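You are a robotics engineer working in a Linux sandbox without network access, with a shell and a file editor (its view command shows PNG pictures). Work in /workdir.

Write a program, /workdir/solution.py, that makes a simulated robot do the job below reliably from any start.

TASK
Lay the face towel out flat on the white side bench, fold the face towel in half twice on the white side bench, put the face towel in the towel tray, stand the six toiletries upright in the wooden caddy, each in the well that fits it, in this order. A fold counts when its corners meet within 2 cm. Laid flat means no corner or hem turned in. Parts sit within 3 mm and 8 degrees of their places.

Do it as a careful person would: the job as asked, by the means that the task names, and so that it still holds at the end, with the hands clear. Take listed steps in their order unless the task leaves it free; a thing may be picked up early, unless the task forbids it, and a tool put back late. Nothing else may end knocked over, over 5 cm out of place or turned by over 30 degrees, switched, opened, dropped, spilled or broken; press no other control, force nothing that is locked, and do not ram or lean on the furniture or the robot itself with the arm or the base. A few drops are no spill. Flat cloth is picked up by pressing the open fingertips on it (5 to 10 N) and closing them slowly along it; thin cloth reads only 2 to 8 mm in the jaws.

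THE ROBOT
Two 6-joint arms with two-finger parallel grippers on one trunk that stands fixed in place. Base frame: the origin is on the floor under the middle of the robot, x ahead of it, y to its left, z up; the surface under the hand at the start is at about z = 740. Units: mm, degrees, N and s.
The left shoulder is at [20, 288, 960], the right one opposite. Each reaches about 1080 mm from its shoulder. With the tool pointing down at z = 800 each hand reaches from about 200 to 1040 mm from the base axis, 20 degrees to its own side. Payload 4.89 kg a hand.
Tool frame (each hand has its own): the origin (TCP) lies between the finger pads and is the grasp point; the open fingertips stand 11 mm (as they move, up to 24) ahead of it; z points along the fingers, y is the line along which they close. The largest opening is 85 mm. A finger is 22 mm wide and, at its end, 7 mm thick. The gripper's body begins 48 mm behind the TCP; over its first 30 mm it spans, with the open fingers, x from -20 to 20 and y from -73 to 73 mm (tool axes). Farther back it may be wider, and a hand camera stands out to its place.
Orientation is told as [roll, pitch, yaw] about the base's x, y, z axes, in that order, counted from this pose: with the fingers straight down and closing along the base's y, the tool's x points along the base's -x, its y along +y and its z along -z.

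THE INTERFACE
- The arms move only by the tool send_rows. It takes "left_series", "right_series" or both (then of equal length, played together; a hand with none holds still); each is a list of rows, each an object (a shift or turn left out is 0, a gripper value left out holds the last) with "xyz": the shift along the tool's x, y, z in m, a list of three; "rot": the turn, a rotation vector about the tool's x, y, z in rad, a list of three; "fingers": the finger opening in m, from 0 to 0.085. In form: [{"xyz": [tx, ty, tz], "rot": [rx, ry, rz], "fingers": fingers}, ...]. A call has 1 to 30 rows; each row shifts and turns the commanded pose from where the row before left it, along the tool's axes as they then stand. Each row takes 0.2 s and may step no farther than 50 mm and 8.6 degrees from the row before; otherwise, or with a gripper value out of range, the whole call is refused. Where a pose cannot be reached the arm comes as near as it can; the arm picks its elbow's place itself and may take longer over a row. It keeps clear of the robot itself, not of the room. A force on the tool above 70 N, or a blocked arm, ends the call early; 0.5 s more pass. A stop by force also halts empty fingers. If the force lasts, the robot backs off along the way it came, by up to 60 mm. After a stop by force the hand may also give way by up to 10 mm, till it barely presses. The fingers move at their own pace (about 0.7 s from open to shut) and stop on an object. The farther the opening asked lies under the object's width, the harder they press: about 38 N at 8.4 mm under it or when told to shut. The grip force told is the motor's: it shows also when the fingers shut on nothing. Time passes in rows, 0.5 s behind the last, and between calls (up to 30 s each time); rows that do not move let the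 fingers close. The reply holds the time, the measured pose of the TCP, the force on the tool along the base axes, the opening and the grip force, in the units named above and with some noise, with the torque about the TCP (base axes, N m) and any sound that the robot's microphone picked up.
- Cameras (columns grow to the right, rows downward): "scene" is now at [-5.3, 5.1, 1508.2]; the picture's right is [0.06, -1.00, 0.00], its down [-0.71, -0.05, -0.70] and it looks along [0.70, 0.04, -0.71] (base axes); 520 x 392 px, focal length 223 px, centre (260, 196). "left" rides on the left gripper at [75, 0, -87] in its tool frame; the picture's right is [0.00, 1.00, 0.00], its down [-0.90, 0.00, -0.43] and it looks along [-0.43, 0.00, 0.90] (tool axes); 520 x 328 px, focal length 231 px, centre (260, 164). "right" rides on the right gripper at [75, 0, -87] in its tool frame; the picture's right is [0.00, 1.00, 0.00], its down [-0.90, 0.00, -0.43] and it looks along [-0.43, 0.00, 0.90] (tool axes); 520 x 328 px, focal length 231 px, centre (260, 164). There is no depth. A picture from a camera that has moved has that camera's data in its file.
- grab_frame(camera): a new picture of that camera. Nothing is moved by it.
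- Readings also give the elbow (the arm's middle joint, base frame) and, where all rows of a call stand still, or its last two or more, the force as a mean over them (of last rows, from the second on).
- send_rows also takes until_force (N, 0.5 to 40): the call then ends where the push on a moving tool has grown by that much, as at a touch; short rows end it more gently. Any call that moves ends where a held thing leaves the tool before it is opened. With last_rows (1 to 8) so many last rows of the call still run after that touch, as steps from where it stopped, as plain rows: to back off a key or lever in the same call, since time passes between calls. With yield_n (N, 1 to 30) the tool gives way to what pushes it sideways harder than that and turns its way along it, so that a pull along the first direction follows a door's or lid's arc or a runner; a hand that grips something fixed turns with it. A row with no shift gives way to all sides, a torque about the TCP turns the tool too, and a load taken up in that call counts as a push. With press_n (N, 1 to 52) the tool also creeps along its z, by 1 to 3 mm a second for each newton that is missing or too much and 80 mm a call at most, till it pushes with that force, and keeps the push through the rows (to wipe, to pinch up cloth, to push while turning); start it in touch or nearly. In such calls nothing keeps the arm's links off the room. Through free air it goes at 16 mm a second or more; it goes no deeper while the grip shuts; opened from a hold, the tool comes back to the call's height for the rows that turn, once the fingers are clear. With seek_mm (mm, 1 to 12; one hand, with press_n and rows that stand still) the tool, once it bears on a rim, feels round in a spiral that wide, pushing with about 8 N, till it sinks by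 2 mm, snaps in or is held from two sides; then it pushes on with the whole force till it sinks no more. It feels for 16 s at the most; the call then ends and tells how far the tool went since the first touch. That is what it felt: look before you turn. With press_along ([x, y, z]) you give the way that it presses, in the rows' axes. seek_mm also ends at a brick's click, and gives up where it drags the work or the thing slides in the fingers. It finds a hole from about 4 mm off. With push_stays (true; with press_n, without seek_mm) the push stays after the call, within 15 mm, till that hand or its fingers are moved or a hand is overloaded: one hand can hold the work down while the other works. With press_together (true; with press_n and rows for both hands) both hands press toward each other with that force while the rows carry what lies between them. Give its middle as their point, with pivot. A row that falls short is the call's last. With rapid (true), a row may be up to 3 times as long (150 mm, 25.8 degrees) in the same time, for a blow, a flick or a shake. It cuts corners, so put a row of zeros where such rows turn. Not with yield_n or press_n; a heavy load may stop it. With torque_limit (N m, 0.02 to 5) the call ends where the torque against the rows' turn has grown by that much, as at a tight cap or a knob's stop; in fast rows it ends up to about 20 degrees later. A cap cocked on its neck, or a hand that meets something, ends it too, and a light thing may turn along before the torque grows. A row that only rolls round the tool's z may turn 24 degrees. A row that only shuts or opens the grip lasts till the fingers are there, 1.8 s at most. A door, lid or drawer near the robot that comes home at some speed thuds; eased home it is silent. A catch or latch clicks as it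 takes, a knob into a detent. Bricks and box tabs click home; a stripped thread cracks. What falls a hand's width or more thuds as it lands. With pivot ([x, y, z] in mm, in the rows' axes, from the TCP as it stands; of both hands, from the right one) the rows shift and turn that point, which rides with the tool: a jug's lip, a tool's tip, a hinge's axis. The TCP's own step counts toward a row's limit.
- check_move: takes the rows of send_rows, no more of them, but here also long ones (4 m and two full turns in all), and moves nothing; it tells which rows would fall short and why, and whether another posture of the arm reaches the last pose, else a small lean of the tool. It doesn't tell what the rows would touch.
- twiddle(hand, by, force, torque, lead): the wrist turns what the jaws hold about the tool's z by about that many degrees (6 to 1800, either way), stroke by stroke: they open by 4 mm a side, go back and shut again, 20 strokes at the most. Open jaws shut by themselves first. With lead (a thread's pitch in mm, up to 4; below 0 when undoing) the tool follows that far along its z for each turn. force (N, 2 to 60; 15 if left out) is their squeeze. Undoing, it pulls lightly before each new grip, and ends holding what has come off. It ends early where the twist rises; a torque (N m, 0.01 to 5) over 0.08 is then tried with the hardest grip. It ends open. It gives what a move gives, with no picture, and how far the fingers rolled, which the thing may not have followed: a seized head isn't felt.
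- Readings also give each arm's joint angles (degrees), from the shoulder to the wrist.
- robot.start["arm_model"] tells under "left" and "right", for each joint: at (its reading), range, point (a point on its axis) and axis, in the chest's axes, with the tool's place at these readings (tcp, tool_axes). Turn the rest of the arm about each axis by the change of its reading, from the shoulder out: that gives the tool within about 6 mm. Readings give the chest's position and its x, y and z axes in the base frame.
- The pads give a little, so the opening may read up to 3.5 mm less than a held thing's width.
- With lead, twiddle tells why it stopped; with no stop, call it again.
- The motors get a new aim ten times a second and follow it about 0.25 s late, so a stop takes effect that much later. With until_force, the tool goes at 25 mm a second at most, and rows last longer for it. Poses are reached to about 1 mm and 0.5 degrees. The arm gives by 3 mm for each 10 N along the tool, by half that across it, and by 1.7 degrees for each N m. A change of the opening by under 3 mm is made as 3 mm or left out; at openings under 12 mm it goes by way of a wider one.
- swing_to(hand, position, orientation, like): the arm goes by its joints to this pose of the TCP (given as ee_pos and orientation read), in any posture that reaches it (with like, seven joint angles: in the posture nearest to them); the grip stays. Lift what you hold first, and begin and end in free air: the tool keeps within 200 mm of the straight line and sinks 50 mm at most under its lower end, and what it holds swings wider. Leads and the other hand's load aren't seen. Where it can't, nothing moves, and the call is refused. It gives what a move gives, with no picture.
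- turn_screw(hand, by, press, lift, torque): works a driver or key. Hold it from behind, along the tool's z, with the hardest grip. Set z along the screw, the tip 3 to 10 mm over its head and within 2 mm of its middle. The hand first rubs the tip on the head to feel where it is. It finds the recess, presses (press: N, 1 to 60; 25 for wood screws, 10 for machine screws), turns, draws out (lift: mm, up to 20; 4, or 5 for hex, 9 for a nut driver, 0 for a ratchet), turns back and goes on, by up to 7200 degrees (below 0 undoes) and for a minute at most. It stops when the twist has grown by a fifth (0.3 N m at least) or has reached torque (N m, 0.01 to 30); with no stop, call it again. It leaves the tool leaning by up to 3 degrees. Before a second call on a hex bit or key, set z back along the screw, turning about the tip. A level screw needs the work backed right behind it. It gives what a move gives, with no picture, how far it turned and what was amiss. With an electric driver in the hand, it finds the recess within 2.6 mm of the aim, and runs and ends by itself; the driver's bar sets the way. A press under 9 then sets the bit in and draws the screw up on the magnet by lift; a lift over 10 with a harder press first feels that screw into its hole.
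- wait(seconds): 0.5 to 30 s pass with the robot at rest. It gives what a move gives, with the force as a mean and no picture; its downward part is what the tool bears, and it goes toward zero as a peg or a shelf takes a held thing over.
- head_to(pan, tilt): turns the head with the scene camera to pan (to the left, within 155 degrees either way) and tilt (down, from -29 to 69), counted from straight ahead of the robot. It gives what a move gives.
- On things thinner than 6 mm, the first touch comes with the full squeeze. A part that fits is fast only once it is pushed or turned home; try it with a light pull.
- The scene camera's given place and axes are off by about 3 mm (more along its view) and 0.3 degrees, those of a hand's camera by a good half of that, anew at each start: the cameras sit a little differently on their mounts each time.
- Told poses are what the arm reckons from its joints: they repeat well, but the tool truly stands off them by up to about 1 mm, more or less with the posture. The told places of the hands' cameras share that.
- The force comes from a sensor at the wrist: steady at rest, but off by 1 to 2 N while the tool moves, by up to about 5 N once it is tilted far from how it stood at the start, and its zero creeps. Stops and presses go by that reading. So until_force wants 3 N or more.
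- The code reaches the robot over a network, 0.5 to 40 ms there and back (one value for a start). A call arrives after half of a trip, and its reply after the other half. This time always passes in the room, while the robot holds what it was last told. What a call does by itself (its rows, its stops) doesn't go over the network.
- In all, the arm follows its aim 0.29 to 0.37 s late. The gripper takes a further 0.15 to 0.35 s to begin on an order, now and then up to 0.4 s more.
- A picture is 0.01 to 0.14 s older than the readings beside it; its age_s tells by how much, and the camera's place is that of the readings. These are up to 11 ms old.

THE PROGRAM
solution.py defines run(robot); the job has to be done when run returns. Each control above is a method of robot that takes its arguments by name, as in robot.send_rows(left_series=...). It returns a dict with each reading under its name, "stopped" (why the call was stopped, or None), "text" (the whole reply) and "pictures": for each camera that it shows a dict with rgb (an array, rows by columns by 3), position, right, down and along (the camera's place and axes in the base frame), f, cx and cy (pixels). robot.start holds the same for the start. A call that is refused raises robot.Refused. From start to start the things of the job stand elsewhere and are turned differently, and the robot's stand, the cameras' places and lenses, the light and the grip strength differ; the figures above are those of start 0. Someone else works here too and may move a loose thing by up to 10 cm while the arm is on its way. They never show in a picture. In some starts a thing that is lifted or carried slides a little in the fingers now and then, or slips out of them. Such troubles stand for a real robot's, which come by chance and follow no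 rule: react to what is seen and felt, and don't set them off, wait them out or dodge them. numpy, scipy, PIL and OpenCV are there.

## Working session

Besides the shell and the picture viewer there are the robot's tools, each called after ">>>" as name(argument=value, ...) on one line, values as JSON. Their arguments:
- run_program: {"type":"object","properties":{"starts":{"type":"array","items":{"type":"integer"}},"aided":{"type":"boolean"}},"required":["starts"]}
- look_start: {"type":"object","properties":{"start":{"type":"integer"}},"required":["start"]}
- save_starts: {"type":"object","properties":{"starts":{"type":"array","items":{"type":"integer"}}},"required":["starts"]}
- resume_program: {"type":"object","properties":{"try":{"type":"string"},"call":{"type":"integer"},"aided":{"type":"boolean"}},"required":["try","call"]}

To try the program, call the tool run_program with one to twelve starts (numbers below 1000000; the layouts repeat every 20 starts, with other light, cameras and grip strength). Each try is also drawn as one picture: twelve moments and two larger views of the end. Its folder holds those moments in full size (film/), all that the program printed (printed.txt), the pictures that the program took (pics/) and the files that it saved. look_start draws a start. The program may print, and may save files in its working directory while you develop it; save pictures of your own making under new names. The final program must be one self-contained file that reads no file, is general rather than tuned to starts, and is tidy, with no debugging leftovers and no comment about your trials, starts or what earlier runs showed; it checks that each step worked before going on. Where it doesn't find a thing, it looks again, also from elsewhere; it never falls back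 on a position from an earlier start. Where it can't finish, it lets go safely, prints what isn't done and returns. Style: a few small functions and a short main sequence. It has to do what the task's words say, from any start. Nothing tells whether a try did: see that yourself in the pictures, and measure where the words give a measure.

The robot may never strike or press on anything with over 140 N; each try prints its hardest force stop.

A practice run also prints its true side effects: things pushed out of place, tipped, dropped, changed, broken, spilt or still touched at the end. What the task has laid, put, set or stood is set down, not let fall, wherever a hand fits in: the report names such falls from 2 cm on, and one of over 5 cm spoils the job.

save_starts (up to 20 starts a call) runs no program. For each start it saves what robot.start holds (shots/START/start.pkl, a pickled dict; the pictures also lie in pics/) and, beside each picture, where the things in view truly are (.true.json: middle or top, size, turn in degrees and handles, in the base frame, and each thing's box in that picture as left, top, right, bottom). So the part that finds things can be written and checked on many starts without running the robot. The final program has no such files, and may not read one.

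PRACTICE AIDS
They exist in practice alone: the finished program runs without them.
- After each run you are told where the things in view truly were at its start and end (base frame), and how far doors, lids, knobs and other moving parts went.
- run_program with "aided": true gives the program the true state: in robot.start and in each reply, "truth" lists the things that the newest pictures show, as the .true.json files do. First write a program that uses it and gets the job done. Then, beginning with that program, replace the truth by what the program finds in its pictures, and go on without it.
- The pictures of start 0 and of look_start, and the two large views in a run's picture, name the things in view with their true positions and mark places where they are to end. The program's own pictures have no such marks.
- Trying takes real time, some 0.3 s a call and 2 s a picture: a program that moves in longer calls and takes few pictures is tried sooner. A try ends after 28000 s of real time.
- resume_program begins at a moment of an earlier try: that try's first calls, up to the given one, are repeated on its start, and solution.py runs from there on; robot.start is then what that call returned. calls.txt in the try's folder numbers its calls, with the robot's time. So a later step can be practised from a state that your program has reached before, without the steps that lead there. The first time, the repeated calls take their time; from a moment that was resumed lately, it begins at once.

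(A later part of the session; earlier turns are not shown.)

```bash
cd /workdir; cat src/s0_head.py src/s1_robot.py src/s2_vision.py
```

```text
"""Lays the face towel flat, folds it twice, puts it in the tray, then fills the caddy.

Lengths are in mm, angles in degrees, places in the robot's base frame.
A pose is [x, y, z, roll, pitch, yaw].
"""
import copy
import functools
import itertools
from collections import namedtuple

import cv2
import numpy as np
from scipy.ndimage import gaussian_filter1d, maximum_filter1d
from scipy.spatial.transform import Rotation

TOP = 740.0
HANDS = ('left', 'right')
SIDE = {'left': 1, 'right': -1}


class Stuck(Exception):
    """A step cannot be finished."""


# ---------------------------------------------------------------- geometry

def unit(v):
    return np.asarray(v, float) / np.linalg.norm(v)


def heading(v):
    return np.degrees(np.arctan2(v[1], v[0]))


def toward(angle):
    return np.array([np.cos(np.radians(angle)), np.sin(np.radians(angle))])


def wrap(angle, period=360):
    return (angle + period / 2) % period - period / 2


def gap(a, b):
    return np.linalg.norm(np.subtract(a[:2], b[:2]))


def turn(pose):
    return Rotation.from_euler('xyz', pose[3:], degrees=True).as_matrix()


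def tool_axes(pose):
    return turn(pose) * [-1, 1, -1]


def placed(points, pose):
    return np.asarray(points) @ turn(pose).T + pose[:3]


def upright(xy, z=TOP, yaw=0.0, pitch=0.0):
    return np.array([xy[0], xy[1], z, 0.0, pitch, yaw])


def shifted(pose, by=(0, 0), up=0.0):
    return pose + [by[0], by[1], up, 0, 0, 0]


def ring(radius, z, n=32):
    a = np.linspace(0, 2 * np.pi, n, endpoint=False)
    return np.c_[radius * np.cos(a), radius * np.sin(a), np.full(n, float(z))]


def oblong(length, width, z, corner=0.2):
    points = ring(corner, z, 16) @ turn(upright((0, 0), yaw=11.25)).T
    return points + np.sign(points) * [length / 2 - corner, width / 2 - corner, 0]


def lathe(*profile):
    return np.vstack([ring(radius, z) for radius, z in profile])


def block(length, width, height, corner=0.2, bevel=0.0):
    return np.vstack([oblong(length - 2 * inset, width - 2 * inset, z, corner - inset)
                      for inset, z in ((bevel, 0), (0, bevel), (0, height - bevel), (bevel, height))])


# ---------------------------------------------------------------- the robot

def tip_lead(width):
    """How far the fingertips stand ahead of the TCP at this opening."""
    return np.sqrt(57.15 ** 2 - (width / 2 - 5) ** 2) - 32.6


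def finger_sections(width):
    """A finger and its links in tool axes, as rows of (z, half width in x, inner y, outer y)."""
    tip, pad = tip_lead(width), width / 2
    return np.array([(tip, 11, pad, pad + 7), (tip - 20, 11, pad, pad + 11),
                     (tip - 38, 14, pad, pad + 20), (tip - 52, 20, pad - 6, pad + 31),
                     (-48, 20, 0, max(60, pad + 31)), (-90, 30, 0, max(64, pad + 28))])


def section_points(sections, side):
    return np.array([(x, side * y, z) for z, half, inner, outer in sections
                     for x in (-half, 0, half) for y in (inner, (inner + outer) / 2, outer)])


def hand_points(width):
    """Points all over the gripper, its camera and the wrist, in tool axes."""
    sections = finger_sections(width)
    steps = np.linspace(0, len(sections) - 1, 16)
    fine = np.stack([np.interp(steps, range(len(sections)), c) for c in sections.T], 1)
    wrist = [ring(r, z, 12) for r, z in ((40, -80), (42, -130), (50, -200), (60, -290))]
    camera = [ring(r, z, 10) + [75, 0, 0] for r, z in ((15, -62), (28, -78), (28, -110))]
    return np.vstack([section_points(fine, 1), section_points(fine, -1), *wrist, *camera])


def reach_left(hand, pose):
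    """How much farther the arm could stretch at this pose; below 0 it is out of reach."""
    along = tool_axes(pose)[:, 2]
    wrist = pose[:3] - 241.8 * along - [60, 420 * SIDE[hand], 960]
    swing = heading(wrist) + SIDE[hand] * np.degrees(np.arcsin(134 / max(gap(wrist, (0, 0)), 135)))
    if abs(swing - pose[5]) > 165:
        return -100.0
    joint = wrist + 100 * unit(np.cross([*toward(swing + 90), 0], along))
    return 810 - np.hypot(joint[:2] @ toward(swing), joint[2])


def leaned(pose, lean):
    """The pose with the tool's body leaning along a level vector, by its length in degrees."""
    tilt = Rotation.from_rotvec(np.radians([-lean[1], lean[0], 0]))
    angles = (tilt * Rotation.from_matrix(turn(pose))).as_euler('xyz', degrees=True)
    return np.r_[pose[:3], angles[:2], pose[5] + wrap(angles[2] - pose[5])]


def within_reach(hand, pose, spare=5, lean=None):
    """The pose, leaning as far as is needed to reach it: toward the shoulder, or by a share of a given lean."""
    lean = 40 * unit([60, 420 * SIDE[hand]] - pose[:2]) if lean is None else lean
    options = (leaned(pose, share * lean) for share in np.linspace(0, 1, 30))
    return next((p for p in options if reach_left(hand, p) >= spare), leaned(pose, lean))


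def tips_at(hand, xy, z, yaw, lean=(0, 0), width=0, extra=None):
    """The pose that has the middle between the fingertips at this place."""
    pose = within_reach(hand, leaned(upright(xy, z, yaw), lean), lean=extra)
    pose[:3] -= tool_axes(pose)[:, 2] * tip_lead(width)
    return pose


def rows_between(a, b, count):
    poses = np.linspace(a, b, count + 1)
    rows = []
    for p, q in zip(poses, poses[1:]):
        back = tool_axes(p).T
        rows.append({'xyz': (back @ (q[:3] - p[:3]) / 1000).tolist(),
                     'rot': Rotation.from_matrix(back @ tool_axes(q)).as_rotvec().tolist()})
    return rows


class Rig:
    """The robot with its newest readings and what is known of the bench."""

    def __init__(self, robot):
        self.robot = robot
        self.now = robot.start
        self.bench = None
        self.things = {}
        self.lens_offset = {}

    def pose(self, hand):
        pose = np.r_[self.now[hand + '_ee_pos'], self.now[hand + '_orientation']].astype(float)
        joints = self.now[hand + '_joint angles']
        wound = SIDE[hand] * (joints[6] - joints[0])
        pose[5] = wound + wrap(pose[5] - wound)
        return pose

    def width(self, hand):
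        return self.now[hand + '_gripper_width']

    def force(self, hand):
        return np.array(self.now[hand + '_force'], float)

    def send(self, series, **options):
        """Plays rows for one or both hands; tells why the robot stopped, if it did."""
        for first in range(0, len(next(iter(series.values()))), 30):
            self.now = self.robot.send_rows(
                **{hand + '_series': rows[first:first + 30] for hand, rows in series.items()}, **options)
            if self.now['stopped']:
                break
        return self.now['stopped']

    def move(self, ways, step=45, width=None, **options):
        """Takes each hand through its list of poses; tells whether they all arrived."""
        paths = {hand: [self.pose(hand), *way] for hand, way in ways.items()}
        legs = np.array([np.diff(path, axis=0) for path in paths.values()])
        need = np.maximum(np.linalg.norm(legs[..., :3], axis=2) / step,
                          (np.linalg.norm(legs[..., 3:5], axis=2) + abs(legs[..., 5])) / 8.4)
        counts = np.maximum(np.ceil(need.max(0)), 1).astype(int)
        series = {hand: [row for a, b, n in zip(path, path[1:], counts) for row in rows_between(a, b, n)]
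                  for hand, path in paths.items()}
        if width is not None:
            for rows in series.values():
                rows[0]['fingers'] = min(width, 85) / 1000
        stopped = self.send(series, **options)
        trace('move', stopped, {h: p[-1] for h, p in paths.items()}, {h: self.pose(h)[:3] - p[-1][:3] for h, p in paths.items()})  #dbg
        return not stopped and all(np.linalg.norm(self.pose(hand)[:3] - path[-1][:3]) < 8
                                   for hand, path in paths.items())

    def grip(self, hands, width):
        self.send({hand: [{'fingers': min(width, 85) / 1000}] for hand in hands})

    def rest(self):
        self.now = self.robot.wait(seconds=0.5)

    def look(self, camera):
        reply = self.robot.grab_frame(camera=camera)
        self.truth = reply.get('truth')  #dbg
        picture = reply['pictures'][camera]
        offset = tool_axes(self.pose(camera)) @ self.lens_offset[camera] if camera in self.lens_offset else None
        view = View(picture, self.bench, offset)
        for hand in HANDS:
            view.hide_hand(self.pose(hand), self.width(hand))
        keep(self, camera, picture, offset)  #dbg
        return view


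# ---------------------------------------------------------------- seeing

# Hue, its tolerance and least saturation, measured against the white of the bench.
COLOURS = {'teal': (178, 15, .2), 'pink': (20, 13, .2), 'lilac': (66, 20, .1), 'blue': (140, 18, .07),
           'mint': (214, 19, .07), 'yellow': (-74, 9, .12), 'wood': (-55, 10, .16),
           'tan': (-42, 12, .1), 'amber': (-21, 18, .07), 'gold': (-62, 20, .12)}
BENCH = (485, 990)
GAMMA = 2.2


class View:
    """One picture, balanced on the bench's white, with its camera."""

    def __init__(self, picture, bench, offset=None):
        self.calibrated = offset is not None
        self.eye = np.asarray(picture['position'], float) + (offset if self.calibrated else 0)
        self.axes = np.array([picture['right'], picture['down'], picture['along']], float)
        self.focal = picture['f']
        self.middle = np.array([picture['cx'], picture['cy']]) - 0.5
        self.light = cv2.GaussianBlur((np.asarray(picture['rgb'], np.float32) + 4) ** GAMMA, (0, 0), 0.7)
        light = np.log(self.light) / GAMMA
        red, green, blue = light.transpose(2, 0, 1)
        self.tone = np.dstack([red - green, blue - green, light.mean(2)])
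        self.hidden = np.zeros(red.shape, np.uint8)
        self.on_bench = self.bench_mask(bench)
        pale = (np.hypot(red - green, blue - green) < 0.25) & (self.tone[..., 2] > 4.4)
        sample = self.tone[pale & self.on_bench] if (pale & self.on_bench).sum() > 500 else self.tone[pale]
        self.tone -= np.median(sample, 0)
        self.hue = np.degrees(np.arctan2(self.tone[..., 1], self.tone[..., 0]))
        self.saturation = np.hypot(self.tone[..., 0], self.tone[..., 1])

    def pixels(self, points):
        seen = (np.asarray(points, float) - self.eye) @ self.axes.T
        return self.focal * seen[..., :2] / np.maximum(seen[..., 2:], 5) + self.middle

    def ground(self, pixels, z=TOP):
        """Where the rays through these pixels meet the level plane at z."""
        rays = (np.asarray(pixels) - self.middle) / self.focal @ self.axes[:2] + self.axes[2]
        return self.eye[:2] + rays[..., :2] * (z - self.eye[2]) / np.minimum(rays[..., 2:], -1e-3)

    def bench_mask(self, bench, z=TOP):
        if bench is None:
            return np.ones(self.hidden.shape, bool)
        grid = np.moveaxis(np.indices(self.hidden.shape)[::-1], 0, 2)
        local = (self.ground(grid, z) - bench[:2]) @ turn(bench)[:2, :2]
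        return (abs(local) < np.divide(BENCH, 2)).all(2)

    def paint(self, image, points, value=1, margin=0):
        """Fills the outline of a convex body in an image."""
        hull = cv2.convexHull(np.clip(self.pixels(points) + margin, -3000, 3000).astype(np.float32))
        return cv2.fillConvexPoly(image, np.round(hull * 16).astype(np.int32), value, shift=4)

    def hide_hand(self, pose, width):
        sections = finger_sections(width) + [1.5, 1.5, -1.5, 1.5]
        for side, k in itertools.product((1, -1), range(len(sections) - 1)):
            points = section_points(sections[k:k + 2], side) @ tool_axes(pose).T + pose[:3]
            if ((points - self.eye) @ self.axes[2]).min() > 5:
                self.paint(self.hidden, points)

    def without(self, bodies):
        """The same picture with these convex bodies counted as hidden."""
        view = copy.copy(self)
        view.hidden = self.hidden.copy()
        for points in bodies:
            view.paint(view.hidden, points + 0.08 * (points - points.mean(0)))
        return view

    @functools.lru_cache(40)
    def mask(self, colour):
        level = self.tone[..., 2]
        if colour == 'black':
            found = (level < -0.7) & (self.saturation < 0.2)
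        elif colour == 'white':
            found = (level > -0.7) & (self.saturation < 0.08)
        else:
            hue, tolerance, least = COLOURS[colour]
            found = (abs(wrap(self.hue - hue)) < tolerance) & (self.saturation > least)
        return found & (self.hidden == 0)

    def towel(self):
        """For each pixel, about the share of it that the towel fills."""
        inside = self.mask('teal')
        if not inside.any():
            return np.zeros(inside.shape, np.float32)
        tint = -self.tone[..., 0]
        excess = self.light[..., 1] * (1 - np.exp(-GAMMA * tint))
        share = np.maximum(excess / np.median(excess[inside]), tint / (0.6 * np.median(tint[inside])))
        return share * cv2.dilate(inside.astype(np.uint8), np.ones((5, 5)))


def sample(image, pixels, outside=0):
    pixels = np.asarray(pixels, np.float32)
    return cv2.remap(np.asarray(image, np.float32), pixels[..., 0], pixels[..., 1], cv2.INTER_LINEAR,
                     borderMode=cv2.BORDER_CONSTANT, borderValue=(outside,) * 4)


def near_first(view, parts, pose):
    return sorted(parts, key=lambda part: (part[0] is not None,
                                           np.linalg.norm(placed(part[1].mean(0), pose) - view.eye)))


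def edges(view, parts, pose, covered):
    """Model points on the visible outlines of convex parts, and the outlines' normals in the picture."""
    covered = covered.copy()
    points, normals = [], []
    for colour, shape in near_first(view, parts, pose):
        pixels = view.pixels(placed(shape, pose))
        loop = cv2.convexHull(pixels.astype(np.float32), returnPoints=False)[:, 0]
        loop = np.r_[loop, loop[0]]
        sides = np.diff(pixels[loop], axis=0)
        run = np.r_[0, np.cumsum(np.linalg.norm(sides, axis=1))]
        at = np.arange(1, run[-1], max(2, run[-1] / 300))
        spots = np.stack([np.interp(at, run, c) for c in shape[loop].T], 1)
        sides = sides[np.searchsorted(run, at) - 1]
        seen = sample(covered, view.pixels(placed(spots, pose))[None], 1)[0] == 0
        points.append(spots[seen])
        normals.append((sides[:, ::-1] * [1, -1] / np.linalg.norm(sides, axis=1, keepdims=True))[seen])
        if colour:
            view.paint(covered, placed(shape, pose))
    return np.vstack(points), np.vstack(normals)


def edge_offsets(view, pixels, normals, span):
    """How far along each normal the picture's edge lies, in pixels, and how clear it is (0 to 1)."""
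    steps = np.arange(-span - 1.5, span + 1.6, 0.5)
    line = sample(view.light, pixels[:, None] + normals[:, None] * steps[:, None], np.nan)
    line = line / (GAMMA * line.mean(1, keepdims=True)) @ [[2.5, 0, 1 / 3], [-2.5, -2.5, 1 / 3], [0, 2.5, 1 / 3]]
    slope = np.nan_to_num(np.linalg.norm(line[:, 2:] - line[:, :-2], axis=2))
    before, here, after = slope[:, :-2], slope[:, 1:-1], slope[:, 2:]
    peaks = (here >= before) & (here > after)
    best = np.argmax(peaks * here * np.exp(-0.5 * (steps[2:-2] / span) ** 2), 1)
    before, here, after, found = (a[np.arange(len(best)), best] for a in (before, here, after, peaks))
    fine = 0.25 * (after - before) / np.maximum(2 * here - before - after, 1e-6)
    return (steps[2:-2][best] + fine) * found, np.clip(here / 0.1 - 0.2, 0, 1) * found


def fit(views, parts, pose, free=(0, 1, 5), spans=(4, 3, 2, 2)):
    """Draws the model's outlines onto the pictures' edges; gives its pose and the share that agrees."""
    pose, free, agreed = np.array(pose, float), list(free), 0.0
    for span in spans:
        slopes, misses, weights = [], [], []
        for view in views:
            points, normals = edges(view, parts, pose, view.hidden)
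            if len(points) < 10:
                continue
            pixels = view.pixels(placed(points, pose))
            miss, weight = edge_offsets(view, pixels, normals, span)
            slopes.append(np.stack([((view.pixels(placed(points, pose + 0.1 * np.eye(6)[k])) - pixels)
                                     * normals).sum(1) / 0.1 for k in free], 1))
            misses.append(miss)
            weights.append(weight)
        if not slopes:
            return pose, 0.0
        slope, miss, clear = np.vstack(slopes), np.concatenate(misses), np.concatenate(weights)
        change = np.zeros(len(free))
        for scale in (span, span / 2, span / 4, span / 4):
            weight = clear / (1 + ((miss - slope @ change) / scale) ** 2)
            change = np.linalg.solve(slope.T * weight @ slope + 0.05 * np.eye(len(free)), slope.T @ (weight * miss))
        pose[free] += change
        agreed = np.mean((abs(miss - slope @ change) < 0.7) & (clear > 0.1))
    return pose, agreed


def match(view, parts, pose, span):
    """Slides the model's colours over the picture; gives the best place and its score (1 at best)."""
    margin = 150
    canvas = np.pad(np.zeros_like(view.hidden), margin)
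    parts = [part for part in near_first(view, parts, pose)[::-1] if part[0]]
    for k, (_, shape) in enumerate(parts):
        view.paint(canvas, placed(shape, pose), k + 1, margin)
    rim = (cv2.dilate(canvas, np.ones((7, 7))) > 0) & (canvas == 0)
    x, y, w, h = cv2.boundingRect(rim.astype(np.uint8))
    if min(w, h) < 8:
        return pose, 0.0
    drawn, rim = canvas[y:y + h, x:x + w], rim[y:y + h, x:x + w]

    def slide(mask, stencil):
        field = np.pad(mask, span + margin)[y:y + h + 2 * span, x:x + w + 2 * span]
        return cv2.matchTemplate(field.astype(np.float32), stencil.astype(np.float32), cv2.TM_CCORR)

    weights = [(0.3 if colour == 'white' else 1) * (drawn == k + 1) for k, (colour, _) in enumerate(parts)]
    score = sum(slide(view.mask(colour), weight - 0.7 * rim * (colour != 'white'))
                for (colour, _), weight in zip(parts, weights))
    score /= np.maximum(slide(view.hidden == 0, sum(weights)), max(0.6 * sum(weights).sum(), 20))
    _, best, _, where = cv2.minMaxLoc(score)
    middle = placed(parts[0][1].mean(0), pose)
    moved = view.ground(view.pixels(middle) + where - span, middle[2])
    return shifted(pose, moved - middle[:2]), best
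```

```bash
cd /workdir; cat src/s3_things.py src/s6_toiletries.py
```

```text
# ---------------------------------------------------------------- the rigid things

# size: length, width, height; symmetry: the turn after which it looks the same (0: round);
# parts: convex bodies with their colours; well: its place in the caddy.
Model = namedtuple('Model', 'size symmetry parts well', defaults=[None])

TOILETRIES = {
    'mask jar': Model((48, 48, 36), 0, [('mint', lathe((22.6, 0), (24, 1.8), (24, 26.3))),
                                        ('white', lathe((24, 26.3), (24, 35.8)))], (-62, -27)),
    'face soap': Model((50, 22, 38), 180, [('lilac', block(49.8, 21.8, 38, 1.6, 1.2))], (6, -27)),
    'balm stick': Model((29, 29, 54), 0, [('yellow', lathe((13.9, 0), (14.5, 2), (14.5, 35.3))),
                                          ('white', lathe((14.5, 35.3), (14.5, 53.5)))], (72, -27)),
    'face oil': Model((28, 28, 75), 90, [('amber', block(27.2, 27.2, 47, 3, 2.4)),
                                         ('gold', lathe((8.6, 47), (8.6, 56))),
                                         ('black', lathe((5.6, 56), (5.6, 70.5), (2.6, 75)))], (-2, 31)),
    'mask brush': Model((22, 22, 78), 0, [('black', lathe((9.6, 0), (10.6, 0.8), (10.6, 44.4))),
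                                          ('gold', lathe((10.8, 44.4), (10.8, 54.5))),
                                          ('tan', lathe((9.5, 54.5), (12.4, 62), (12.5, 70), (10.4, 75), (4, 78)))],
                        (66, 31)),
    'toner bottle': Model((36, 36, 84), 0, [('blue', lathe((16.7, 0), (18, 1), (18, 58.1), (11.3, 66))),
                                            ('white', lathe((11, 67.7), (11, 83)))], (-68, 31)),
}
WELL_RIMS = {name: (None, (oblong(*np.add(m.size[:2], 1.9), 22) if m.symmetry else ring(m.size[0] / 2 + 1, 22))
                    + [*m.well, 0]) for name, m in TOILETRIES.items()}
MODELS = {**TOILETRIES,
          'caddy': Model((200, 118, 22), 360, [('wood', block(200, 118, 22)), *WELL_RIMS.values()]),
          'tray': Model((225, 225, 22), 90, [('pink', np.vstack([oblong(218, 218, 0, 18), oblong(224, 224, 8, 21),
                                                                 oblong(224, 224, 22, 21)]))])}


def body(name, pose):
    return placed(np.vstack([shape for _, shape in MODELS[name].parts]), pose)


def shown(view, name, pose):
    """The share of a thing's outlines that is neither hidden nor outside the picture."""
    points = np.vstack([shape[np.linspace(0, len(shape) - 1, 16).astype(int)] for _, shape in MODELS[name].parts])
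    return 1 - sample(view.hidden, view.pixels(placed(points, pose))[None], 1).mean()


def on_bench(bench, xy, margin=0):
    return (abs((xy[:2] - bench[:2]) @ turn(bench)[:2, :2]) < np.divide(BENCH, 2) + margin).all()


def settle(view, name, pose, spans=(4, 3, 2, 2)):
    """Fits a standing thing near this pose; gives the pose and how well it explains the picture."""
    model = MODELS[name]
    free = [0, 1] + [5] * bool(model.symmetry) + [2] * (name not in TOILETRIES and not view.calibrated)
    fitted, agreed = fit([view], model.parts, pose, free, spans)
    if abs(fitted[2] - pose[2]) > 10 or (name == 'caddy' and agreed < 0.68):
        return pose, 0.0
    score = agreed * match(view, model.parts, fitted, 1)[1]
    return upright(view.ground(view.pixels(fitted[:3]), pose[2]), pose[2], fitted[5]), score


def candidates(view, name):
    """Rough standing poses of a thing, one for each patch of its colours on the bench."""
    model = MODELS[name]
    for colour, shape in model.parts:
        if colour in (None, 'white', 'gold'):
            continue
        found = (view.mask(colour) & view.on_bench).astype(np.uint8)
        count, _, stats, middles = cv2.connectedComponentsWithStats(found)
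        for k in np.argsort(-stats[1:, 4])[:4] + 1:
            xy = view.ground(middles[k], TOP + shape[:, 2].mean())
            area = stats[k, 4] * (np.linalg.norm(view.eye - [*xy, TOP]) / view.focal) ** 2
            if 0.1 < area / (model.size[0] * model.size[1]) < 8:
                span = int(max(stats[k, 2:4]) / 3) + 4
                options = [match(view, model.parts, upright(xy, yaw=yaw), span)
                           for yaw in range(0, min(model.symmetry, 180) or 1, 10)]
                pose, score = max(options, key=lambda option: option[1])
                if score > 0.3:
                    yield from (pose + [0, 0, 0, 0, 0, yaw] for yaw in range(0, model.symmetry or 1, 180))


def find(views, name, bench, known=None):
    """The pose of a standing thing in these pictures, or None."""
    options = [] if known is None else [(*settle(view, name, known), view) for view in views]
    if max((option[1] for option in options), default=0) < 0.45:
        spans = (4, 3, 2, 2) if name in TOILETRIES else (14, 10, 7, 4, 3, 2, 2)
        options += [(*settle(view, name, pose, spans), view) for view in views for pose in candidates(view, name)]
    options = [(score - gap(pose, view.eye) / 1000, pose) for pose, score, view in options
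               if score > 0.33 and on_bench(bench, pose) and shown(view, name, pose) > 0.4 + 0.4 * (name in TOILETRIES)]
    trace('find', name, max(options, key=lambda option: option[0], default=(0, None)))  #dbg
    return max(options, key=lambda option: option[0], default=(0, None))[1]


def find_bench(views, near):
    """Looks for the bench's front and side edges around a place that is on it."""
    xs, ys = near[0] + np.arange(-500, 400, 4.0), near[1] + np.arange(-800, 800, 4.0)
    grid = np.stack(np.meshgrid(xs, ys, [TOP], indexing='ij'), -1)[:, :, 0]
    shade = sum(sample(view.mask('white') - 0.5 * (view.hidden == 0), view.pixels(grid)) for view in views)
    depth, length = BENCH[0] // 4, BENCH[1] // 4
    stencil = np.pad(np.pad(np.zeros((depth - 26, length - 12)), 6, constant_values=1), 6, constant_values=-1)[:-12]
    where = cv2.minMaxLoc(cv2.matchTemplate(shade, stencil.astype(np.float32), cv2.TM_CCORR))[3]
    rough = upright((xs[where[1] + 6] + BENCH[0] / 2 - 2, ys[where[0] + 6] + BENCH[1] / 2 - 2))
    return fit(views, [(None, oblong(*BENCH, 0))], rough)[0]


def update(rig, views, names, forget=True):
    """Renews the places of things from pictures, and forgets those that are no longer there."""
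    for name in names:
        known = rig.things.get(name)
        pose = find(views, name, rig.bench, known)
        if pose is not None:
            rig.things[name] = pose
        elif forget and known is not None and any(shown(view, name, known) > 0.97 for view in views):
            del rig.things[name]


def lookout(rig, hand, along, across):
    """A high pose from which the hand's camera looks down on a part of the bench."""
    return within_reach(hand, upright(placed([along - 70, across, 0], rig.bench), 1080, 0, 10))


def survey(rig, names, forget=True):
    """Looks over the bench, from ever new places until all these things are known."""
    spots = [((0, 160), (0, -300)), ((60, 330), (60, -160)), ((-70, 100), (-70, -430)), ((110, 230), (110, -360))]
    for left, right in spots:
        rig.move({'left': [lookout(rig, 'left', *left)], 'right': [lookout(rig, 'right', *right)]}, width=85)
        update(rig, [rig.look(hand) for hand in HANDS], names, forget)
        if all(name in rig.things for name in names):
            return True
    return False


def locate_bench(rig):
    """Finds the towel with the head's camera, then the bench around it with the hands' cameras."""
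    for pan in (None, 0, 20, -20):
        if pan is not None:
            rig.move({hand: [upright((450, 450 * SIDE[hand]), 1100)] for hand in HANDS})
            rig.now = rig.robot.head_to(pan=pan, tilt=45)
        view = rig.look('scene')
        rows, columns = np.nonzero(cv2.erode(view.mask('teal').astype(np.uint8), np.ones((3, 3))))
        if len(rows) > 100:
            near = view.ground([np.median(columns), np.median(rows)], TOP + 20)
            rig.bench = upright(near + [50, 0])
            rig.move({'left': [lookout(rig, 'left', 0, 160)], 'right': [lookout(rig, 'right', 0, -300)]}, width=85)
            rig.bench = find_bench([rig.look(hand) for hand in HANDS], near)
            trace('bench', rig.bench)  #dbg
            return
    raise Stuck('the towel is nowhere to be seen')


# ---------------------------------------------------------------- keeping clear

def clearance(rig, points, leave_out=()):
    """The least distance from these points to the things, the wall and the basket beside the bench."""
    local = (points - rig.bench[:3]) @ turn(rig.bench)
    gaps = [BENCH[0] / 2 - local[:, 0], np.maximum(local[:, 1] + BENCH[1] / 2 + 20, local[:, 2] - 135)]
    for name, pose in rig.things.items():
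        if name not in leave_out:
            model = MODELS[name]
            local = (points - pose[:3]) @ turn(pose)
            aside = ((abs(local[:, :2]) - np.divide(model.size[:2], 2)).max(1) if model.symmetry
                     else np.hypot(local[:, 0], local[:, 1]) - model.size[0] / 2 - 2)
            above = local[:, 2] - model.size[2]
            gaps.append(np.maximum(aside, above if name in TOILETRIES else 3 * above))
    return min(g.min() for g in gaps)


def ease(rig, hand, pose, points, leave_out=()):
    """How much room there is at a pose, both to obstacles and to the end of the arm's reach."""
    return min(clearance(rig, points @ tool_axes(pose).T + pose[:3], leave_out), reach_left(hand, pose) + 5)


def travel(rig, hand, goal, width=None, load=None):
    """Takes a hand up, across and down to a goal, by the lowest route that keeps clear of everything."""
    start, best = rig.pose(hand), (-np.inf, None)
    points = hand_points(max(rig.width(hand), width or 0))
    points = points if load is None else np.vstack([points, load])
    for pull, level in itertools.product((0, 60, 130, 200), (860, 885, 910, 935, 0)):
        ends = [shifted(p, up=max(level - p[2], 0)) for p in (start, goal)]
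        inner = [shifted(p, pull * unit([60, 420 * SIDE[hand]] - p[:2])) for p in ends]
        way = [ends[0], *inner, ends[1]] if pull else ends
        steps = [p for a, b in zip(way, way[1:])
                 for p in np.linspace(a, b, int(max(gap(a, b) / 12, abs(a[5] - b[5]) / 10)) + 2)]
        room = min(ease(rig, hand, p, points) for p in steps)
        if room > best[0] + 1:
            best = room, way
        if room >= 8:
            break
    way = [p for p, before in zip([*best[1], goal], [start, *best[1]]) if abs(p - before).max() > 0.5] or [goal]
    trace('travel', best[0], len(way))  #dbg
    return rig.move({hand: way}, 45 if load is None else 25, width)


def park(rig, hand):
    pose = upright((500, 470 * SIDE[hand]), 1050)
    if gap(rig.pose(hand), pose) > 10:
        rig.move({hand: [pose]})


def calibrate(rig, hand, name):
    """Finds where a hand's camera really sits, by looking at the tray or the caddy from three sides."""
    local = (rig.things[name][:3] - rig.bench[:3]) @ turn(rig.bench)
    over = placed([min(local[0], BENCH[0] / 2 - 110), local[1], 0], rig.bench)
    slopes, places = [], []
    for yaw in (-75, 0, 75):
        travel(rig, hand, within_reach(hand, upright(over, 900 if name == 'caddy' else 950, yaw), 15), 85)
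        rig.rest()
        view = rig.look(hand)
        found = find([view], name, rig.bench, rig.things[name])
        if found is None:
            return False
        slopes.append(np.c_[-tool_axes(rig.pose(hand)), np.eye(3)[:, :2]])
        places.append(fit([view], MODELS[name].parts, found, (0, 1, 2, 5))[0][:3] - [0, 0, TOP])
    slopes, places = np.vstack(slopes), np.concatenate(places)
    answer = np.linalg.lstsq(slopes, places, rcond=None)[0]
    trace('calibrate', hand, answer, slopes @ answer - places)  #dbg
    if abs(slopes @ answer - places).max() > 1.5:
        return False
    rig.lens_offset[hand] = rig.lens_offset.get(hand, 0) + answer[:3]
    rig.things[name] = upright(answer[3:], yaw=found[5])
    return True


# ---------------------------------------------------------------- the toiletries

WELL_FLOOR = 9.0
# The room left under a carried thing, in case it slides down in the fingers.
SLIDE = 30.0

# A thing in the jaws: its parts as seen along the tool's yaw, its base in the camera's frame,
# how well that fits the picture, and its body in tool axes with the room under it.
Held = namedtuple('Held', 'name width parts base agreed load')


def seat(rig, name):
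    """The pose of a toiletry standing in its well."""
    caddy = rig.things['caddy']
    return upright(placed([*TOILETRIES[name].well, 0], caddy), TOP + WELL_FLOOR, caddy[5])


def grasp_pose(name, stand, width, pitch, yaw):
    """The tool's pose that holds a standing thing with the fingertips just above the depth of a well."""
    lean = np.radians(pitch)
    height = (28 if name == 'toner bottle' else 19) + 9 * np.cos(lean) + 11 * abs(np.sin(lean))
    pose = upright(stand, stand[2] + height, yaw, pitch)
    pose[:3] -= tool_axes(pose)[:, 2] * (tip_lead(width) - 9)
    return pose


def best_grasp(rig, name, stand, width, pitch, spare):
    """The yaw with the most room to hold a thing standing here with the jaws this much wider, as (room, pose)."""
    model = TOILETRIES[name]
    if model.symmetry:
        yaws = wrap(stand[5] + 90 * (width != model.size[1]) + np.arange(0, 360, model.symmetry))
    else:
        yaws = np.arange(-150, 151, 15)
    points = hand_points(width + spare)
    poses = [grasp_pose(name, stand, width, pitch, yaw) for yaw in yaws]
    rooms = [min(ease(rig, 'right', p, points, [name]), reach_left('right', shifted(p, up=80)) + 5, 9)
             - abs(p[5]) / 100 for p in poses]
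    return max(rooms), poses[int(np.argmax(rooms))]


def plan(rig, name):
    """The way to take a toiletry that also leaves room to put it in its well, as (room, width, pick pose)."""
    options = []
    for width, pitch in itertools.product(set(TOILETRIES[name].size[:2]), (0, -8, 8, -16, 16, -24, 24, -32, 32)):
        room, pick = best_grasp(rig, name, rig.things[name], width, pitch, 14)
        room = min(room, best_grasp(rig, name, seat(rig, name), width, pitch, 8)[0])
        options.append((room - abs(pitch) / 8 - (width > TOILETRIES[name].size[1]), width, pick))
    return max(options, key=lambda option: option[0])


def best_order(rig, loose):
    """The order of the loose toiletries that leaves the hand the most room at its tightest step."""
    @functools.lru_cache(None)
    def search(left):
        scene = copy.copy(rig)
        scene.things = {**rig.things, **{name: seat(rig, name) for name in loose if name not in left}}
        best = (-np.inf, ()) if left else (4, ())
        for name in left:
            room = plan(scene, name)[0] if best[0] < 4 else -np.inf
            if room > best[0]:
                later, order = search(tuple(other for other in left if other != name))
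                best = max(best, (min(room, later), (name, *order)))
        return best
    trace('order', search(tuple(loose)), search.cache_info().currsize)  #dbg
    return search(tuple(loose))[1]


def look_round(rig, seated, held=None):
    """Renews the caddy and the loose toiletries from where the right hand is."""
    rig.rest()
    view, tool = rig.look('right'), rig.pose('right')
    hidden = [held.load @ tool_axes(tool).T + tool[:3]] if held else []
    update(rig, [view.without(hidden)], [name for name in TOILETRIES if name not in [*seated, held and held.name]])
    hidden += [body(name, rig.things[name]) for name in TOILETRIES if name in rig.things]
    update(rig, [view.without(hidden)], ['caddy'])
    if 'caddy' in rig.things:
        rig.things.update({name: seat(rig, name) for name in seated})
    return view


def take_hold(rig, name, width):
    """Shuts the jaws on a standing thing and sees just how it stands in them; None if they missed it."""
    rig.grip(['right'], 0)
    trace('gripped', name, rig.width('right'))  #dbg
    if abs(rig.width('right') - width + 0.5) > 3:
        return None
    rig.rest()
    view, tool, stand = rig.look('right'), rig.pose('right'), rig.things.pop(name)
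    twist = turn(upright((0, 0), yaw=90 * (width != TOILETRIES[name].size[1])))
    parts = [(colour, shape @ twist.T) for colour, shape in TOILETRIES[name].parts]
    pose, agreed = fit([view], parts, upright(stand, stand[2], tool[5]), (0, 1))
    load = np.vstack([placed(shape, shifted(pose, up=-up)) for _, shape in parts for up in (0, SLIDE)])
    trace('held', name, (pose[:3] - tool[:3]) @ tool_axes(tool), agreed, pose[:2] - stand[:2])  #dbg
    return Held(name, rig.width('right'), parts, view.axes @ (pose[:3] - view.eye), agreed,
                (load - tool[:3]) @ tool_axes(tool))


def pick_up(rig, name, seated):
    """Looks at a toiletry from close above and grips it."""
    room, width, pick = plan(rig, name)
    stand, symmetry = rig.things[name], TOILETRIES[name].symmetry
    trace('plan', name, room, width, pick)  #dbg
    arrived = travel(rig, 'right', shifted(pick, up=75), width + 14)
    look_round(rig, seated)
    if not arrived or name not in rig.things or 'caddy' not in rig.things or gap(rig.things[name], stand) > 10:
        return None
    twist = wrap(rig.things[name][5] - stand[5], symmetry) if symmetry else 0
    pick = grasp_pose(name, rig.things[name], width, pick[4], pick[5] + twist)
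    if ease(rig, 'right', pick, hand_points(width + 14), [name]) < min(room - 3, 3):
        return None
    held = rig.move({'right': [shifted(pick, up=75), pick]}, step=5, until_force=6) and take_hold(rig, name, width)
    if not held:
        release(rig, width + 14)
    return held


def release(rig, opening):
    rig.grip(['right'], opening)
    rig.move({'right': [shifted(rig.pose('right'), up=75)]}, step=25)


def carry(rig, held, goal):
    """Takes the held thing over a goal and lowers it there by feel; tells whether it got all the way."""
    return (travel(rig, 'right', shifted(goal, up=SLIDE + 5), load=held.load)
            and rig.move({'right': [goal]}, step=5, until_force=5))


def base_of(rig, held, view):
    """The pose of the held thing, or None if it no longer sits in the jaws as it did."""
    base = view.eye + held.base @ view.axes
    pose = upright(base, base[2], rig.pose('right')[5])
    seen, agreed = fit([view], held.parts, pose, (1, 2) if abs(wrap(pose[5], 180)) < 45 else (0, 2))
    trace('hover', held.name, rig.width('right') - held.width, seen[:3] - base, agreed, held.agreed, fit([view], held.parts, pose, (2,))[0][2] - base[2], fit([view], held.parts, pose, (2,))[1])  #dbg
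    seen, agreed = fit([view], held.parts, pose, (2,))
    steady = abs(rig.width('right') - held.width) < 1.5 and abs(seen[2] - base[2]) < 3 and agreed > 0.6 * held.agreed
    return pose if steady else None


def lower_into_well(rig, goal):
    """Lowers the held thing by feel, at the goal and just beside it; tells whether it reached the well's floor."""
    for aside in ((0, 0), (1, 0), (-1, 0), (0, 1), (0, -1)):
        aim = shifted(goal, 1.3 * turn(goal)[:2, :2] @ aside)
        for _ in range(2):
            rig.move({'right': [shifted(aim, up=17)]}, step=5, until_force=5)
            if gap(rig.pose('right'), aim) < 0.35:
                break
        rig.move({'right': [shifted(aim, up=-1.5)]}, step=2.5, until_force=4)
        trace('lowered', aside, rig.pose('right')[:3] - aim[:3], rig.force('right'))  #dbg
        if rig.pose('right')[2] < goal[2] + 5:
            return True
    rig.move({'right': [shifted(goal, up=27)]}, step=10)
    return False


def put_in_well(rig, held, seated):
    """Carries the held thing to its well, lines it up by sight and lowers it; tells whether it is seated."""
    name, symmetry = held.name, TOILETRIES[held.name].symmetry
    width = min(TOILETRIES[name].size[:2], key=lambda size: abs(size - held.width))
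    for _ in range(3):
        goal = shifted(best_grasp(rig, name, seat(rig, name), width, rig.pose('right')[4], 8)[1], up=27)
        if gap(goal, rig.pose('right')) > 5:
            carry(rig, held, goal)
        base = base_of(rig, held, look_round(rig, seated, held))
        if base is None or 'caddy' not in rig.things:
            return False
        well = seat(rig, name)
        goal = rig.pose('right') + np.r_[well[:3] - base[:3], 0, 0, wrap(well[5] - base[5], 90) if symmetry else 0]
        if gap(well, base) < 6 and lower_into_well(rig, goal):
            return base_of(rig, held, rig.look('right')) is not None
    return False


def free_spot(rig):
    """A place on the bench with room all round for the right hand."""
    spots = [placed([x, y, 0], rig.bench) for x in range(-140, 61, 50) for y in range(-150, 101, 50)]
    return max(spots, key=lambda spot: min(clearance(rig, spot[None]), reach_left('right', upright(spot, 800)), 130)
               - spot[1] / 100)


def set_aside(rig, held):
    """Stands the held thing on a free place of the bench, to take it afresh."""
    tool, spot = rig.pose('right'), free_spot(rig)
    goal = grasp_pose(held.name, spot, held.width, tool[4], tool[5])
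    if rig.width('right') > 3:
        carry(rig, held, shifted(goal, up=SLIDE))
        rig.move({'right': [shifted(goal, up=-3)]}, step=3, until_force=4)
    trace('aside', rig.pose('right')[:3] - goal[:3], rig.width('right'))  #dbg


def fill_caddy(rig):
    """Stands the toiletries in their wells, looking for them again whenever one is not where it was."""
    seated = []
    for _ in range(24):
        loose = [name for name in TOILETRIES if name not in seated]
        if not loose:
            return
        if not all(name in rig.things for name in ['caddy', *loose]):
            survey(rig, ['caddy', *loose])
        park(rig, 'left')
        if 'caddy' not in rig.things or not any(name in rig.things for name in loose):
            break
        if 'right' not in rig.lens_offset:
            calibrate(rig, 'right', 'caddy')
        name = best_order(rig, [name for name in loose if name in rig.things])[0]
        held = pick_up(rig, name, seated)
        if held:
            if put_in_well(rig, held, seated):
                seated.append(name)
                rig.things[name] = seat(rig, name)
            else:
                set_aside(rig, held)
            release(rig, held.width + 8)
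            rig.rest(); v = rig.look('right'); trace('after', name, name in seated and settle(v, name, seat(rig, name))[1], name in seated and settle(v, name, seat(rig, name))[0] - seat(rig, name), item_truth(rig, name))  #dbg
    raise Stuck('not in the caddy: ' + ', '.join(name for name in TOILETRIES if name not in seated))
```

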